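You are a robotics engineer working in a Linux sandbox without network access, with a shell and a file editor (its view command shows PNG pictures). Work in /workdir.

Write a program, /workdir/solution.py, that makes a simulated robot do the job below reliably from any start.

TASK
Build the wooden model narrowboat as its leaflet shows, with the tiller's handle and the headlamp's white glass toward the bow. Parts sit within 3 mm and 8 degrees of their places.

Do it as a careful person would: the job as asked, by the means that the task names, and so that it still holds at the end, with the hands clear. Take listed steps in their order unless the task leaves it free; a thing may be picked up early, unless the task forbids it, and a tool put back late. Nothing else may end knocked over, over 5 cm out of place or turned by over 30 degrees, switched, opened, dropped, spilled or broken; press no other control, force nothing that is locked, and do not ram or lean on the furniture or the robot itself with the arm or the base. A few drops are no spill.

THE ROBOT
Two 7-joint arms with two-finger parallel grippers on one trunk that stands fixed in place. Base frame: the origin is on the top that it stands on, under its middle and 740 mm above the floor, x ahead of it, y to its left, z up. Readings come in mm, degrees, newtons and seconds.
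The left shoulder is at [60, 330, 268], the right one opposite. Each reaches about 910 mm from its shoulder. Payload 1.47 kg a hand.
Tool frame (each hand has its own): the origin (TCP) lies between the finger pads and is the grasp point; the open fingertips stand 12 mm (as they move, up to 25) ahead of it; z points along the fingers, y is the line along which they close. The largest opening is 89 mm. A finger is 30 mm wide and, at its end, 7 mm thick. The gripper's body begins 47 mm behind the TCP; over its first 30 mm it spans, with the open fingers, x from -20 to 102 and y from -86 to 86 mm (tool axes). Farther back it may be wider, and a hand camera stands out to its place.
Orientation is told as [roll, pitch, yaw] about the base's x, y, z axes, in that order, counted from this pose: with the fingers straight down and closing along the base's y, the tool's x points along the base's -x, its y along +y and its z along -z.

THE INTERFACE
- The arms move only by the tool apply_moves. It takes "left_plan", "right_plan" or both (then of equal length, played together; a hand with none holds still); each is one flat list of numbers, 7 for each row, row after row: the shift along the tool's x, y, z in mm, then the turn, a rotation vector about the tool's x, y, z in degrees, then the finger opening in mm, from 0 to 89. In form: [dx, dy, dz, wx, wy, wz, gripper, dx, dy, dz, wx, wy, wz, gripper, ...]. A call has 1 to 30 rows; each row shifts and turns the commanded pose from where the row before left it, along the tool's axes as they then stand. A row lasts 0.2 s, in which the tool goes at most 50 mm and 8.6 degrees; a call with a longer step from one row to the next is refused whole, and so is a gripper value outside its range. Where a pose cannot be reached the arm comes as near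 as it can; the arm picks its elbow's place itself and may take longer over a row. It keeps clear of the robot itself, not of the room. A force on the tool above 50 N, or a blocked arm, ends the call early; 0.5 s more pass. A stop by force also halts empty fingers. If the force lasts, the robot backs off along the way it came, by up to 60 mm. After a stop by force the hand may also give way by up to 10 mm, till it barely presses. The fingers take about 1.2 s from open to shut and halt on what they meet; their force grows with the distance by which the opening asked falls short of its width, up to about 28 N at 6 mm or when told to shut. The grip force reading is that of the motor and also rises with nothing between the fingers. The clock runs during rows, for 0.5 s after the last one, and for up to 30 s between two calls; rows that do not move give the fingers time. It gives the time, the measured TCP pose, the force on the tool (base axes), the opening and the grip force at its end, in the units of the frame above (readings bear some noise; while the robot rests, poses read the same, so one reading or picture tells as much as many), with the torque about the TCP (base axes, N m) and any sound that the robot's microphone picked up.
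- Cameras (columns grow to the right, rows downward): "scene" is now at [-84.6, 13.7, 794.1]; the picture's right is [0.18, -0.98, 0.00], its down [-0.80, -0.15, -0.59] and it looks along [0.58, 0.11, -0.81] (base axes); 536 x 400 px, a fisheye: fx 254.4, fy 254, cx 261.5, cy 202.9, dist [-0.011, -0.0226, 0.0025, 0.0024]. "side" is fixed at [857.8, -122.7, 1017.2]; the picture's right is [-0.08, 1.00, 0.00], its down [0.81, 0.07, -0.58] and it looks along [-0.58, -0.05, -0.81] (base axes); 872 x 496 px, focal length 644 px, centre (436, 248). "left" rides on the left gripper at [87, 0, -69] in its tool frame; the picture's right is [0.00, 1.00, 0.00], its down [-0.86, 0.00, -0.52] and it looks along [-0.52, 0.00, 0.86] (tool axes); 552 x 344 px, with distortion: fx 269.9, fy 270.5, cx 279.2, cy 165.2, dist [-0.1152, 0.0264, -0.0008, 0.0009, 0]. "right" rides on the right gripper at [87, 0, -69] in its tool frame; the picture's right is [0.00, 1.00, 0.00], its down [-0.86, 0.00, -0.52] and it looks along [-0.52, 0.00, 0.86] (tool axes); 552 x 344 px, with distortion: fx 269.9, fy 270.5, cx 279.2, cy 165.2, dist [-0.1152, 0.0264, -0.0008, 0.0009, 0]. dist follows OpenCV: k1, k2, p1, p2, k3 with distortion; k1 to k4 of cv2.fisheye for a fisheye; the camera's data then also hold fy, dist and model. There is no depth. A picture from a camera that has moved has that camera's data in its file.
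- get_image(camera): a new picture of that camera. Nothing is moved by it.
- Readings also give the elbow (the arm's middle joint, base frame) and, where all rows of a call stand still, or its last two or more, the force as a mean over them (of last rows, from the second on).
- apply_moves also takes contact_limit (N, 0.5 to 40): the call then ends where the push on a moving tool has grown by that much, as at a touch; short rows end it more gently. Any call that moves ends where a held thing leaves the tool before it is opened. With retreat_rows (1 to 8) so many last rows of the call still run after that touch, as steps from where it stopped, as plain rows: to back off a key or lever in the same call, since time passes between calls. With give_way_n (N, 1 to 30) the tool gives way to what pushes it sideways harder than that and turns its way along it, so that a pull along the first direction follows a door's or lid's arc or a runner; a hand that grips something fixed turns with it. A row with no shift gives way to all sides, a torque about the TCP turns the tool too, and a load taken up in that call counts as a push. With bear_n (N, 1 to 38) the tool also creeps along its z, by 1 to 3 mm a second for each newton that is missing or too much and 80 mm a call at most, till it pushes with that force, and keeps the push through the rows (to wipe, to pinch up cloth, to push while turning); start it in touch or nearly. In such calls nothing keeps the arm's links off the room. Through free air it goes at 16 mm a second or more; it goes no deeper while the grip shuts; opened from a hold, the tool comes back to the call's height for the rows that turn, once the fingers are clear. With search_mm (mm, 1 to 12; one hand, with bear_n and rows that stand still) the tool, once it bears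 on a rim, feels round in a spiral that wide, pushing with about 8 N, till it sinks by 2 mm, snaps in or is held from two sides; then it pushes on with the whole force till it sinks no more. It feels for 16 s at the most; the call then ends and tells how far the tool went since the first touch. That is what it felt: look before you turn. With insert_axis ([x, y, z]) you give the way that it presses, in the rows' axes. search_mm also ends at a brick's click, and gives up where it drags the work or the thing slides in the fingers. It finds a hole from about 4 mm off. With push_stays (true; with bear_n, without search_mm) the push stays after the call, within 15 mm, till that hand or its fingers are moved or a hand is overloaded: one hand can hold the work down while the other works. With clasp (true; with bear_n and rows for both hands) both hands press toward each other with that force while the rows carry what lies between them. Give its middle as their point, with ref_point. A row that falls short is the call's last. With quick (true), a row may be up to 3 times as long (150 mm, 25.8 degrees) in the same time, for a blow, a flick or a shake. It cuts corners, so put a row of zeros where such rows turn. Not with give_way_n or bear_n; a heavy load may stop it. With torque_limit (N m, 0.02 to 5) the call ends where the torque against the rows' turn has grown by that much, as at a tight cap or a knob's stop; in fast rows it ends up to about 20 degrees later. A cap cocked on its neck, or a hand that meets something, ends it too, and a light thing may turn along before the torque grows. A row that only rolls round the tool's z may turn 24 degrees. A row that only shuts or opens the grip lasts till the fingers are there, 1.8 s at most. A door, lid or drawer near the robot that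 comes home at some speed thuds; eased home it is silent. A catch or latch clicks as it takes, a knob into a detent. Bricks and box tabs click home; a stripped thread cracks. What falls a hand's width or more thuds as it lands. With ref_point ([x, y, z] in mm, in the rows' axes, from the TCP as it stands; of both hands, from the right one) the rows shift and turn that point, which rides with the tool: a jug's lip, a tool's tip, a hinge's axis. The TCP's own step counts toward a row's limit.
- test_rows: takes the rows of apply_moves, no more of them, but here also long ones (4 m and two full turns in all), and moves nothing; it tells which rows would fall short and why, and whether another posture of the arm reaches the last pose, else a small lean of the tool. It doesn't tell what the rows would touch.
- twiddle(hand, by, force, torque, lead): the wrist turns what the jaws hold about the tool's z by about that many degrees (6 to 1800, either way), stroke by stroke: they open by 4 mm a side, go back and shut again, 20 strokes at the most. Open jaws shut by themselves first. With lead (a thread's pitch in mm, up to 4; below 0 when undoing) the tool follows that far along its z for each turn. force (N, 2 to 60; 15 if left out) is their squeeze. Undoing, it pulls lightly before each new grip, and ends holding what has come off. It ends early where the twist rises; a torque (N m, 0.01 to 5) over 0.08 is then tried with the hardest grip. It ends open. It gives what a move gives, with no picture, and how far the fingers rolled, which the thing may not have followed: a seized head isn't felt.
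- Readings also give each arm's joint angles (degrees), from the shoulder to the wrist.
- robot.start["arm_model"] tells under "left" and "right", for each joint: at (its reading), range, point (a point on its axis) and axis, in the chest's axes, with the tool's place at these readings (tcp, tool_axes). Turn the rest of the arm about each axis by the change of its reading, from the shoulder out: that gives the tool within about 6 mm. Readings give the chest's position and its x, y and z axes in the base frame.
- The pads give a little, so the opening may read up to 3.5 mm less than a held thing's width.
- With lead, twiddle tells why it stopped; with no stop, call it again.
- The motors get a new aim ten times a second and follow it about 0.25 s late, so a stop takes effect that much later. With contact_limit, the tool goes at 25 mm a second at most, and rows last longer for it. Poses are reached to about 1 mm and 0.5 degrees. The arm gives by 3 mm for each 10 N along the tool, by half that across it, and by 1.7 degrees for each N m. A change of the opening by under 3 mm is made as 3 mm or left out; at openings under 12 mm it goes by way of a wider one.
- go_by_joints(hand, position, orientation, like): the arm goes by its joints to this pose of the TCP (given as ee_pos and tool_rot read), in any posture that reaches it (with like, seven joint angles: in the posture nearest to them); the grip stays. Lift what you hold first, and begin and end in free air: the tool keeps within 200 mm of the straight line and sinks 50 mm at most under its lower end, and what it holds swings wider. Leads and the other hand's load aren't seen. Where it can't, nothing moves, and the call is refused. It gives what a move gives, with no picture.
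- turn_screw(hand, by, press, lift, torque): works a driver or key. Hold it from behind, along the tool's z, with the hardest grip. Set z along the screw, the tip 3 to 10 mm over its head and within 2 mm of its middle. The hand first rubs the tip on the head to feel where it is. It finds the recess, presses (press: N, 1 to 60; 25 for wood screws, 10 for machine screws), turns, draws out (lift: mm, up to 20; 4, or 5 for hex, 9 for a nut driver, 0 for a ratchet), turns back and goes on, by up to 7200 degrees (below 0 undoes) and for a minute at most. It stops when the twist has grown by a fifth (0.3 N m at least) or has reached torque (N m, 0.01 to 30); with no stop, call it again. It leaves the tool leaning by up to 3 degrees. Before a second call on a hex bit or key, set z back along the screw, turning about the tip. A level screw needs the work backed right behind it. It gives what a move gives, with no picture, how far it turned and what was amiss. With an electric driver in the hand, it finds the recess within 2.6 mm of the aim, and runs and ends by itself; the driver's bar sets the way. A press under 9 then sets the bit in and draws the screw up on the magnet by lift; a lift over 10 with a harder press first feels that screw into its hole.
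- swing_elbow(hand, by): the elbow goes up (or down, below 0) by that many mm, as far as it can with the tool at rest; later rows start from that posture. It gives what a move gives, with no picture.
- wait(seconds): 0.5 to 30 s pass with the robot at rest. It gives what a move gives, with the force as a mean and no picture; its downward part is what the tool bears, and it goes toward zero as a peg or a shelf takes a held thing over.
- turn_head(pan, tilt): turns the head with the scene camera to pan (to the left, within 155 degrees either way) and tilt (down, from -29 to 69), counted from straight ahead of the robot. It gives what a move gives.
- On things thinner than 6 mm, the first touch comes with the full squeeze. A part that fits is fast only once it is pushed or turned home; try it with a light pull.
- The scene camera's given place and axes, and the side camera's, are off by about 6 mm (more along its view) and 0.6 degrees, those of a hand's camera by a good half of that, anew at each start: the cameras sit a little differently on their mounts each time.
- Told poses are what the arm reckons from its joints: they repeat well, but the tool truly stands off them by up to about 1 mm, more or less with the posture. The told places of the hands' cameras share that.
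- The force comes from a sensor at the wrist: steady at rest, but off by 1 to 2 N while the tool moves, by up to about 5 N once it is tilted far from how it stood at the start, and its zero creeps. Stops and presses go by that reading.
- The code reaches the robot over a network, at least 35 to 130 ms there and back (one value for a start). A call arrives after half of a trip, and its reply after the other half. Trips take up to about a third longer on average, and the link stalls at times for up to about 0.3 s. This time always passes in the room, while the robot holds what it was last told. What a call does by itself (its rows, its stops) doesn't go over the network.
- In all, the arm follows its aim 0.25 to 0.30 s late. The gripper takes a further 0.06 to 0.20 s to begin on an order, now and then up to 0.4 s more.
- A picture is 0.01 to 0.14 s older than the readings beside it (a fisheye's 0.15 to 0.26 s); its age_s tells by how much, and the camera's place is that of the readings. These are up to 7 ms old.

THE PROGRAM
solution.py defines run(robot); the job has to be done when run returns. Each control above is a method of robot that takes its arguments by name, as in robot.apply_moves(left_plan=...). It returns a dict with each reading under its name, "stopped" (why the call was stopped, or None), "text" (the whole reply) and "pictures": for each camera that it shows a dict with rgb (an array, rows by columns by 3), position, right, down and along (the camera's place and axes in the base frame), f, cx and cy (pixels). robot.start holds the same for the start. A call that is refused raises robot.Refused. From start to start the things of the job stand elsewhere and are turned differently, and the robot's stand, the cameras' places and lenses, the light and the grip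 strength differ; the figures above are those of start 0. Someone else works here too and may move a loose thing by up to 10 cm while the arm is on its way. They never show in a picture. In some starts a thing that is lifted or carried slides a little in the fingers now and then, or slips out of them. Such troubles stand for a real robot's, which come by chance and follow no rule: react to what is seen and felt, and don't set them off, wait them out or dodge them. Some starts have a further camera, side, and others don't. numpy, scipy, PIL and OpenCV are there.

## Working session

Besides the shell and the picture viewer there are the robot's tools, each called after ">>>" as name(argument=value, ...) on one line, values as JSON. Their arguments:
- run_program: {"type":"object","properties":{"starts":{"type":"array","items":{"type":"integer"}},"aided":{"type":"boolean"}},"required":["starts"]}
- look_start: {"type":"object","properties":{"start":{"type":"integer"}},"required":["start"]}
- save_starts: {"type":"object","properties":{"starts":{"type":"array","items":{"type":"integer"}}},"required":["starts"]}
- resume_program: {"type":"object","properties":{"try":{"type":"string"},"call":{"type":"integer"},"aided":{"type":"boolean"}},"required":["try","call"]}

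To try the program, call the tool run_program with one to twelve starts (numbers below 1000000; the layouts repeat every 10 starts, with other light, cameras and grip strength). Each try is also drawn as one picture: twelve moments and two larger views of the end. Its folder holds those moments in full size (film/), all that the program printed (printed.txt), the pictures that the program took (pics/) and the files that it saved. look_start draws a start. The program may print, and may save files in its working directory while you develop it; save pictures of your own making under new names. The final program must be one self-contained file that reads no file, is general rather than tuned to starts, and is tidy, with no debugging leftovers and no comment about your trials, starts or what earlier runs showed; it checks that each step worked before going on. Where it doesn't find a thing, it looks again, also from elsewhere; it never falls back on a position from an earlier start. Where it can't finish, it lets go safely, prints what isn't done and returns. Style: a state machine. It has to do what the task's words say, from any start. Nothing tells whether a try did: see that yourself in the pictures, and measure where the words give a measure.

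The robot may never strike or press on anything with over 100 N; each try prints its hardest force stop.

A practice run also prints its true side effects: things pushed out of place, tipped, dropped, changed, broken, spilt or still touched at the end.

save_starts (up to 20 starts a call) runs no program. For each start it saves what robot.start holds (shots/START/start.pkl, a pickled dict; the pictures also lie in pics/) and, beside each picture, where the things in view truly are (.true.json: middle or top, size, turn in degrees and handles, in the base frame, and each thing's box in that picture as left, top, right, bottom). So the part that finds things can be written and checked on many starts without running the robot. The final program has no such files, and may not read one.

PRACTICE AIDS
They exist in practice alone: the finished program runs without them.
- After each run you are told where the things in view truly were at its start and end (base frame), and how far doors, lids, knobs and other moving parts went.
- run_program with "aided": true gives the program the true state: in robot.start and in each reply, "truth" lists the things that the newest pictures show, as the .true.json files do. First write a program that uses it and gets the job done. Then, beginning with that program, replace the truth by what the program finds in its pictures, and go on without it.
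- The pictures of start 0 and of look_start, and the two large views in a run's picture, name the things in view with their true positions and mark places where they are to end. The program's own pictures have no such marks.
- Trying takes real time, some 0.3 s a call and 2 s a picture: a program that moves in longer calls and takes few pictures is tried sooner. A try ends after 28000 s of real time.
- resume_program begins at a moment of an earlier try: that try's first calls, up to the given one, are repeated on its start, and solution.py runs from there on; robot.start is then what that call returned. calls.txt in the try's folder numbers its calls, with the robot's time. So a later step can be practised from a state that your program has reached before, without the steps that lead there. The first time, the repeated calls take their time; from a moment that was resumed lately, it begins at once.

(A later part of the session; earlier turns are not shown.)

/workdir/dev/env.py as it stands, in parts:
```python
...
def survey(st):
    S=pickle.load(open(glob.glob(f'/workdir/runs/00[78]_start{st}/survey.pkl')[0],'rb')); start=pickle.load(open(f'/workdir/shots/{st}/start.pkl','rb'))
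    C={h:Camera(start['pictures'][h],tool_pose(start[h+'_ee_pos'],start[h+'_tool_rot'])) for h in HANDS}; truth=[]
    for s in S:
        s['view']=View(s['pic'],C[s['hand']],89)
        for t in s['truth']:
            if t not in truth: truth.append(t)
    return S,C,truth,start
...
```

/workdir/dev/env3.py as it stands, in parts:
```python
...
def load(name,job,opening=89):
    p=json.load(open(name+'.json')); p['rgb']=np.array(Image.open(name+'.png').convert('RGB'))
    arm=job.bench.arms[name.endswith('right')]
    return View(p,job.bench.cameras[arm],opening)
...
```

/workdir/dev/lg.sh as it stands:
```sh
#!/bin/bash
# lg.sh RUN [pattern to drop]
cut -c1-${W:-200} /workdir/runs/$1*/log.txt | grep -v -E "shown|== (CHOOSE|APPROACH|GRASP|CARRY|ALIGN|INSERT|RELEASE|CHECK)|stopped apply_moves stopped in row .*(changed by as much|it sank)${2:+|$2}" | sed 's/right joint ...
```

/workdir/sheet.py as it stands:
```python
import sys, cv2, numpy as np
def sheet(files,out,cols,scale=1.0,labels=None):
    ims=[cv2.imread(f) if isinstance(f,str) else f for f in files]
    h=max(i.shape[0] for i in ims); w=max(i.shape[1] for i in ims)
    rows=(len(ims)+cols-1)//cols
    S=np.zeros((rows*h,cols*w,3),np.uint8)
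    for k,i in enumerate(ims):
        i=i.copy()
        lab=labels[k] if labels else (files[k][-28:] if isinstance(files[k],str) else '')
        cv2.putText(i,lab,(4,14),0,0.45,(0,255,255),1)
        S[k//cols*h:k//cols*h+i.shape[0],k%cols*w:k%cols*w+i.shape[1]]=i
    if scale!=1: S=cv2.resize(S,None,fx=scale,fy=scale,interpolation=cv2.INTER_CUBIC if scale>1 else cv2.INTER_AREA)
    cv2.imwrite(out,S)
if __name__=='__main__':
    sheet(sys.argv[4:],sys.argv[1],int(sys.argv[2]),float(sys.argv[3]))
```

View /workdir/start0/pics/000_side.png

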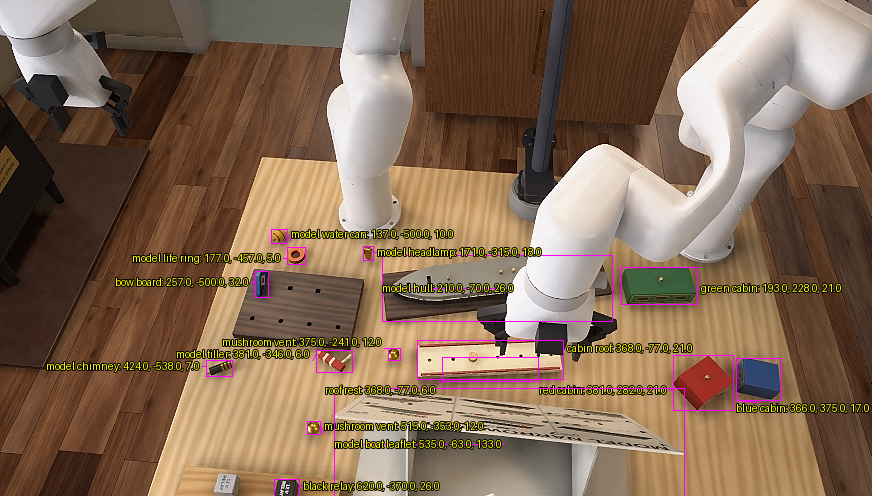

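```bash
cd /workdir && W=170 dev/lg.sh 016_start31 'boat|settle' | head -120; grep -h " held " runs/01[3-6]*/log.txt | awk '{print $4}' | tr '\n' ' '
```

```text
0 c0 == SURVEY  t=0
33 c38 calibrated left <-3.97 3.75 -1.86 | 0.32 -0.16 -0.12> <205.19 80.84 0.15 | 0.07 -0.00 -89.92>
71 c84 calibrated right <0.35 4.03 0.08 | -0.36 0.09 0.22> <205.33 79.80 0.71 | 0.07 0.09 -89.95>
214 c218 stock 15 missing ()
214 c218 == PLAN red cabin t=368
215 c218 plan red cabin@[406.80 455.60 21.50]t0m0.94 left 21.05 seated 56 15.00 15.10
222 c229 sight 0.98 0.89 127 <408.23 454.02 -0.29 | 0.41 -0.56 114.55> (2.33 0.58)
224 c233 sight 0.96 0.88 300 <408.38 453.75 0.04 | 0.34 -0.41 114.56> (0.43 0.13)
225 c234 shut 56.00 56 [0.00 0.00 -0.30]
228 c236   stopped go_by_joints stopped (left hand): the held thing left the tool; the commanded pose is now the measured one
228 c236 TROUBLE the left arm was stopped on its way: stopped (left hand): the held thing left the tool; the commanded pose is now the measured one
228 c236 == RECOVER red cabin t=392
228 c237 == SET_DOWN red cabin t=394
229 c239 TROUBLE the red cabin is no longer in the fingers
229 c239 == RECOVER red cabin t=394
230 c241 == SEARCH red cabin t=398
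238 c247 stock (blue cabin@[281.40 544.20 18.10]t0m0.94 green cabin@[228.10 378.00 21.20]t1m0.90 roof@[321.50 110.10 18.80]t1m0.81 water can@[321.70 -56.30 11.40]t91m0.
238 c247 == PLAN red cabin t=408
239 c247 plan red cabin@[378.00 423.20 20.10]t1m0.89 left 21.82 seated 56 15.00 15.10
242 c251 sight 0.98 0.87 120 <377.64 423.46 -0.17 | 0.55 -0.14 68.40> (0.33 0.56)
244 c255 sight 0.86 0.73 294 <377.64 422.73 0.09 | -0.05 0.13 68.39> (0.57 0.62)
246 c256 shut 56.00 56 [-0.20 -0.50 3.30]
253 c264 held 0.75 [-0.22 0.23 -0.15] [0.08 0.76 -0.25]
256 c267 held 0.81 [-0.25 0.20 -0.15] [-0.00 0.68 -0.27]
260 c271 held 0.80 [-0.21 0.22 -0.16] [0.05 0.75 -0.31]
264 c273 descended [0.73 0.37 -0.05] [-0.20 -1.00 0.60]
266 c277 check 0.93 0.93 [-0.14 0.09 -0.59] (0.61 0.57)
266 c277 == PLAN blue cabin t=444
267 c277 plan blue cabin@[281.40 544.20 18.10]t0m0.94 left 18.03 seated 56 15.00 15.10
271 c284 sight 0.00 0.29 112 <281.78 544.43 -0.24 | 0.07 -0.00 112.39> (0.58 2.07)
271 c284 == SEARCH blue cabin t=453
279 c290 stock (green cabin@[228.10 378.00 21.20]t1m0.90 roof@[321.50 110.10 18.80]t1m0.81 water can@[321.70 -56.30 11.40]t91m0.76 vent@[372.00 -215.40 12.70]t2m0.91 li
279 c290 == PLAN blue cabin t=463
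280 c290 plan blue cabin@[215.50 535.20 16.50]t1m0.94 left 18.34 seated 56 15.00 15.10
284 c295 sight 0.97 0.97 112 <216.07 535.96 -0.29 | -0.40 0.36 104.06> (1.06 0.65)
287 c299 sight 0.93 0.88 246 <215.88 536.18 -0.03 | -0.09 0.28 104.02> (0.33 0.28)
288 c300 shut 56.00 56 [1.20 -0.10 0.20]
300 c309 held 0.79 [0.47 0.24 0.73] [0.14 -1.86 -0.09]
304 c313 held 0.59 [0.72 0.16 0.83] [0.43 -1.69 0.01]
308 c315 descended [0.37 0.08 0.09] [0.00 0.00 0.90]
311 c319 check 0.92 0.92 [-1.36 0.05 0.60] (0.90 2.35)
311 c319 == PLAN green cabin t=507
312 c319 plan green cabin@[228.10 378.00 21.20]t1m0.90 left 33.48 seated 56 15.00 15.08
316 c326 sight 0.96 0.93 158 <228.87 377.41 0.02 | 0.64 -0.41 165.00> (1.14 0.57)
318 c330 sight 0.88 0.87 290 <228.96 377.44 -0.08 | 0.79 -0.64 164.95> (0.16 0.19)
320 c331 shut 56.00 56 [0.60 0.00 -0.40]
328 c339 held 0.82 [-0.23 0.22 -0.19] [0.12 -0.22 -0.01]
330 c342 held 0.83 [-0.34 0.16 -0.30] [0.17 -0.26 0.03]
335 c346 held 0.79 [-0.61 0.10 -0.60] [0.04 -0.23 -0.03]
339 c349 descended [0.89 0.18 0.22] [-0.30 -0.40 2.20]
342 c353 check 0.88 0.81 [0.12 0.05 -0.07] (0.33 0.56)
342 c353 == PLAN roof t=548
342 c353 plan roof@[321.50 110.10 18.80]t1m0.81 left 24.21 seated 58 0.00 0.14
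347 c360 sight 0.95 0.98 486 <321.60 109.76 12.05 | 0.01 0.14 86.75> (1.80 0.16)
349 c364 sight 0.88 0.90 962 <321.58 109.67 12.43 | -0.07 0.33 86.76> (0.39 0.18)
351 c365 shut 58.00 58 [0.70 -0.30 0.00]
361 c373 held 0.75 [0.01 0.18 0.00] [-0.22 -0.02 -0.03]
364 c376 held 0.80 [0.01 0.15 -0.02] [-0.08 -0.03 -0.02]
368 c380 held 0.84 [-0.01 0.16 -0.02] [-0.12 -0.03 -0.05]
372 c383 descended [0.22 -0.13 0.56] [-0.20 0.30 1.50]
374 c384 pushed [0.87 0.36 0.26] [-0.40 0.60 2.60]
377 c388 check 0.93 0.91 [1.72 0.15 -0.06] (1.80 0.55)
377 c388 == PLAN chimney t=594
378 c388 plan chimney@[97.30 -149.70 8.50]t89m0.66 left 66.51 seated 13.60 0.00 90.11
383 c395 sight 0.78 0.91 160 <111.24 -143.08 6.45 | 20.11 -86.94 20.60> (0.97 1.40)
386 c399 sight 0.70 0.84 318 <110.66 -143.37 7.35 | 19.92 -86.42 20.61> (1.22 0.54)
386 c400 shut 14.00 13.60 [0.70 -0.20 0.00]
389 c401 TROUBLE there was no way to carry the chimney
389 c401 == RECOVER chimney t=613
390 c402 == SET_DOWN chimney t=615
391 c404 held 0.45 [-0.17 0.21 -0.17] [-0.00 0.16 -0.09]
395 c410 == PLAN chimney t=624
396 c410 plan chimney@[97.30 -150.10 7.80]t88m0.00 left 77.53 seated 13.60 15.00 74.89
398 c414 sight 0.75 0.89 135 <111.10 -143.33 7.16 | 20.16 -87.35 20.51> (1.08 0.99)
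400 c418 sight 0.62 0.88 264 <110.12 -143.65 7.99 | 20.31 -86.91 20.81> (1.39 0.52)
401 c419 shut 14.00 13.60 [0.00 -0.50 0.10]
410 c428 held 0.40 [-0.90 -0.08 -0.83] [-0.08 -0.16 -0.28]
413 c432 held 0.38 [-0.84 0.03 -0.78] [-0.14 0.48 -0.46]
416 c435 descended [0.00 0.26 4.89] [-0.10 0.00 1.30]
419 c436 pushed [0.05 0.02 1.17] [-0.40 -0.60 2.60]
423 c440 check 0.61 0.77 [0.67 -0.54 0.90] (1.44 1.11)
423 c440 == PLAN water can t=659
424 c440 plan water can@[321.70 -56.30 11.40]t91m0.76 left 104.85 seated 20.60 15.00 76.65
431 c449 sight 0.72 0.90 241 <313.03 -55.62 9.86 | -128.94 -2.30 -123.71> (1.34 0.78)
433 c453 sight 0.57 0.80 483 <312.79 -55.71 11.48 | -129.28 -2.65 -122.85> (1.55 0.68)
434 c454 shut 20.40 20.60 [0.70 0.20 -0.20]
442 c462 held 0.13 [-0.08 0.04 -0.08] [-0.00 -1.58 0.17]
445 c466 held 0.01 [0.07 -0.52 0.09] [-0.07 0.86 -0.09]
445 c466 == RECOVER water can t=694
451 c471 == SET_DOWN water can t=702
453 c473 held 0.25 [0.24 -0.01 0.19] [-0.06 0.33 0.14]
458 c479 check failed 0.23
458 c479 == SEARCH water can t=710
510 c539 stock (vent@[372.00 -215.40 12.70]t2m0.91 life ring@[329.80 -409.70 5.70]t1m0.75 vent@[57.90 -228.00 11.70]t3m0.75 bow board@[206.90 -377.90 32.10]t1m0.77 till
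510 c539 == PLAN water can t=802
511 c539 plan water can@[310.40 -57.20 11.10]t91m0.73 right 106.71 seated 20.60 15.00 76.23
518 c546 sight 0.78 0.96 239 <301.50 -57.54 10.08 | -128.33 -2.31 -124.03> (0.57 0.86)
520 c550 sight 0.53 0.81 480 <301.22 -57.38 11.93 | -128.45 -2.46 -123.73> (1.85 0.24)
521 c551 shut 20.40 20.60 [-0.20 -0.70 0.10]
530 c559 held 0.33 [-0.25 -0.12 -0.17] [0.19 0.19 -0.89]
533 c563 held 0.06 [-0.11 -0.08 -0.09] [0.17 -0.48 -0.66]
533 c563 == RECOVER water can t=838
540 c568 == SET_DOWN water can t=848
541 c570 held 0.42 [-0.13 -0.00 -0.08] [0.10 0.08 -0.48]
546 c576 == SEARCH water can t=857
579 c615 stock (vent@[372.00 -215.40 12.70]t2m0.91 life ring@[329.80 -409.70 5.70]t1m0.75 vent@[57.90 -228.00 11.70]t3m0.75 bow board@[206.90 -377.90 32.10]t1m0.77 till
579 c615 == PLAN water can t=912
580 c615 plan water can@[310.60 -57.70 9.80]t92m0.00 left 103.71 seated 20.60 15.00 76.47
587 c620 sight 0.75 0.93 241 <301.40 -57.48 9.91 | -128.83 -2.05 -123.72> (0.86 1.01)
590 c624 sight 0.57 0.74 478 <300.97 -57.60 12.34 | -129.52 -2.58 -122.24> (2.31 1.16)
591 c625 shut 20.40 20.60 [0.70 0.00 0.00]
597 c633 held 0.26 [-0.22 0.05 -0.15] [-0.07 0.58 0.40]
601 c637 held 0.03 [-0.02 0.00 -0.02] [-0.17 -1.36 0.44]
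601 c637 == RECOVER water can t=947
606 c642 == SET_DOWN water can t=955
607 c644 held 0.41 [-0.18 0.07 -0.12] [-0.11 0.40 0.43]
611 c650 == SEARCH water can t=964
646 c693 stock (vent@[372.00 -215.40 12.70]t2m0.91 life ring@[329.80 -409.70 5.70]t1m0.75 vent@[57.90 -228.00 11.70]t3m0.75 bow board@[206.90 -377.90 32.10]t1m0.77 till
646 c693 == PLAN water can t=1024
647 c693 plan water can@[311.00 -56.80 10.10]t93m0.00 right 107.66 seated 20.60 15.00 76.46
0.58 0.55 apply_moves right 0.93 0.91 0.93 0.91 0.50 0.35 apply_moves right 0.68 0.62 0.71 0.31 0.40 0.25 0.21 0.21 0.93 0.83 0.51 0.60 apply_moves right 0.65 0.67 0.25 0.21 apply_moves right 0.26 0.23 go_by_joints the 0.75 0.81 0.80 0.79 0.59 0.82 0.83 0.79 0.75 0.80 0.84 0.45 0.40 0.38 0.13 0.01 0.25 0.33 0.06 0.42 0.26 0.03 0.41 0.32 0.06 0.15 0.18 0.02 0.22 0.37 0.07 0.44 0.32 0.03 0.46 0.31 0.03 0.43 0.64 0.55 0.61 0.60 0.60 0.59 0.51 0.55 0.00 0.00 0.29 0.35 0.57 0.34 0.29 0.91 0.88 0.87 0.87 0.39 0.38 0.38 0.26 0.27 apply_moves right 0.30 0.27 0.54 0.33 apply_moves right 
```

```bash
cd /workdir && cat dev/env.py; python - <<'E'
import pickle,glob
s=pickle.load(open(glob.glob('/workdir/runs/008_start10/survey.pkl')[0],'rb'))
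for t in s[0]['truth'][:4]+s[-1]['truth'][:5]: print(t)
E
```

```text
import sys,pickle,time,glob; sys.path[:0]=['/workdir','/workdir/dev']
import os; os.environ['OPENBLAS_NUM_THREADS']='1'
for f in sorted(glob.glob('/workdir/src/*.py')): exec(compile(open(f).read(),f,'exec'))
from sheet import sheet
np.set_printoptions(suppress=True,linewidth=170,precision=2)
def survey(st):
    S=pickle.load(open(glob.glob(f'/workdir/runs/00[78]_start{st}/survey.pkl')[0],'rb')); start=pickle.load(open(f'/workdir/shots/{st}/start.pkl','rb'))
    C={h:Camera(start['pictures'][h],tool_pose(start[h+'_ee_pos'],start[h+'_tool_rot'])) for h in HANDS}; truth=[]
    for s in S:
        s['view']=View(s['pic'],C[s['hand']],89)
        for t in s['truth']:
            if t not in truth: truth.append(t)
    return S,C,truth,start
def draw(v,items,scale=3,crop=True,screens=(),pad=10):
    im=cv2.resize(np.clip(v.colours,0,255).astype('u1')[:,:,::-1],None,fx=scale,fy=scale,interpolation=cv2.INTER_CUBIC); U=[]
    for sh,T in items:
        uv=outline(v,sh,T,screens,2)[1]; U.append(uv)
        for u in uv: cv2.circle(im,tuple((((u+.5)*scale-.5)*8).astype(int)),6,(0,255,0),-1,cv2.LINE_AA,3)
    uv=np.vstack(U) if U else []
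    if crop and len(uv):
        a=np.maximum((uv.min(0)-pad)*scale,0).astype(int); b=((uv.max(0)+pad)*scale).astype(int); im=im[a[1]:b[1],a[0]:b[0]]
    return np.ascontiguousarray(im[::-1,::-1])
{'name': 'model hull', 'centre': [210.0, -70.0, 26.0], 'size': [420.0, 100.0, 51.0], 'yaw': -77.0, 'tilt': 0, 'foot_top_z': [0.0, 51.0]}
{'name': 'red cabin', 'centre': [381.0, 282.0, 21.0], 'size': [70.0, 56.0, 42.0], 'yaw': 128.0, 'tilt': 0, 'foot_top_z': [0.0, 42.0]}
{'name': 'blue cabin', 'centre': [366.0, 375.0, 17.0], 'size': [50.0, 56.0, 34.0], 'yaw': -8.0, 'tilt': 0, 'foot_top_z': [0.0, 34.0]}
{'name': 'green cabin', 'centre': [193.0, 228.0, 21.0], 'size': [119.0, 56.0, 42.0], 'yaw': 97.0, 'tilt': 0, 'foot_top_z': [0.0, 42.0]}
{'name': 'model hull', 'centre': [210.0, -70.0, 26.0], 'size': [420.0, 100.0, 51.0], 'yaw': -77.0, 'tilt': 0, 'foot_top_z': [0.0, 51.0]}
{'name': 'red cabin', 'centre': [381.0, 282.0, 21.0], 'size': [70.0, 56.0, 42.0], 'yaw': 128.0, 'tilt': 0, 'foot_top_z': [0.0, 42.0]}
{'name': 'blue cabin', 'centre': [366.0, 375.0, 17.0], 'size': [50.0, 56.0, 34.0], 'yaw': -8.0, 'tilt': 0, 'foot_top_z': [0.0, 34.0]}
{'name': 'green cabin', 'centre': [193.0, 228.0, 21.0], 'size': [119.0, 56.0, 42.0], 'yaw': 97.0, 'tilt': 0, 'foot_top_z': [0.0, 42.0]}
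{'name': 'cabin roof', 'centre': [368.0, -77.0, 21.0], 'size': [245.0, 58.0, 17.0], 'yaw': -82.0, 'tilt': 0, 'foot_top_z': [12.0, 29.0]}
```

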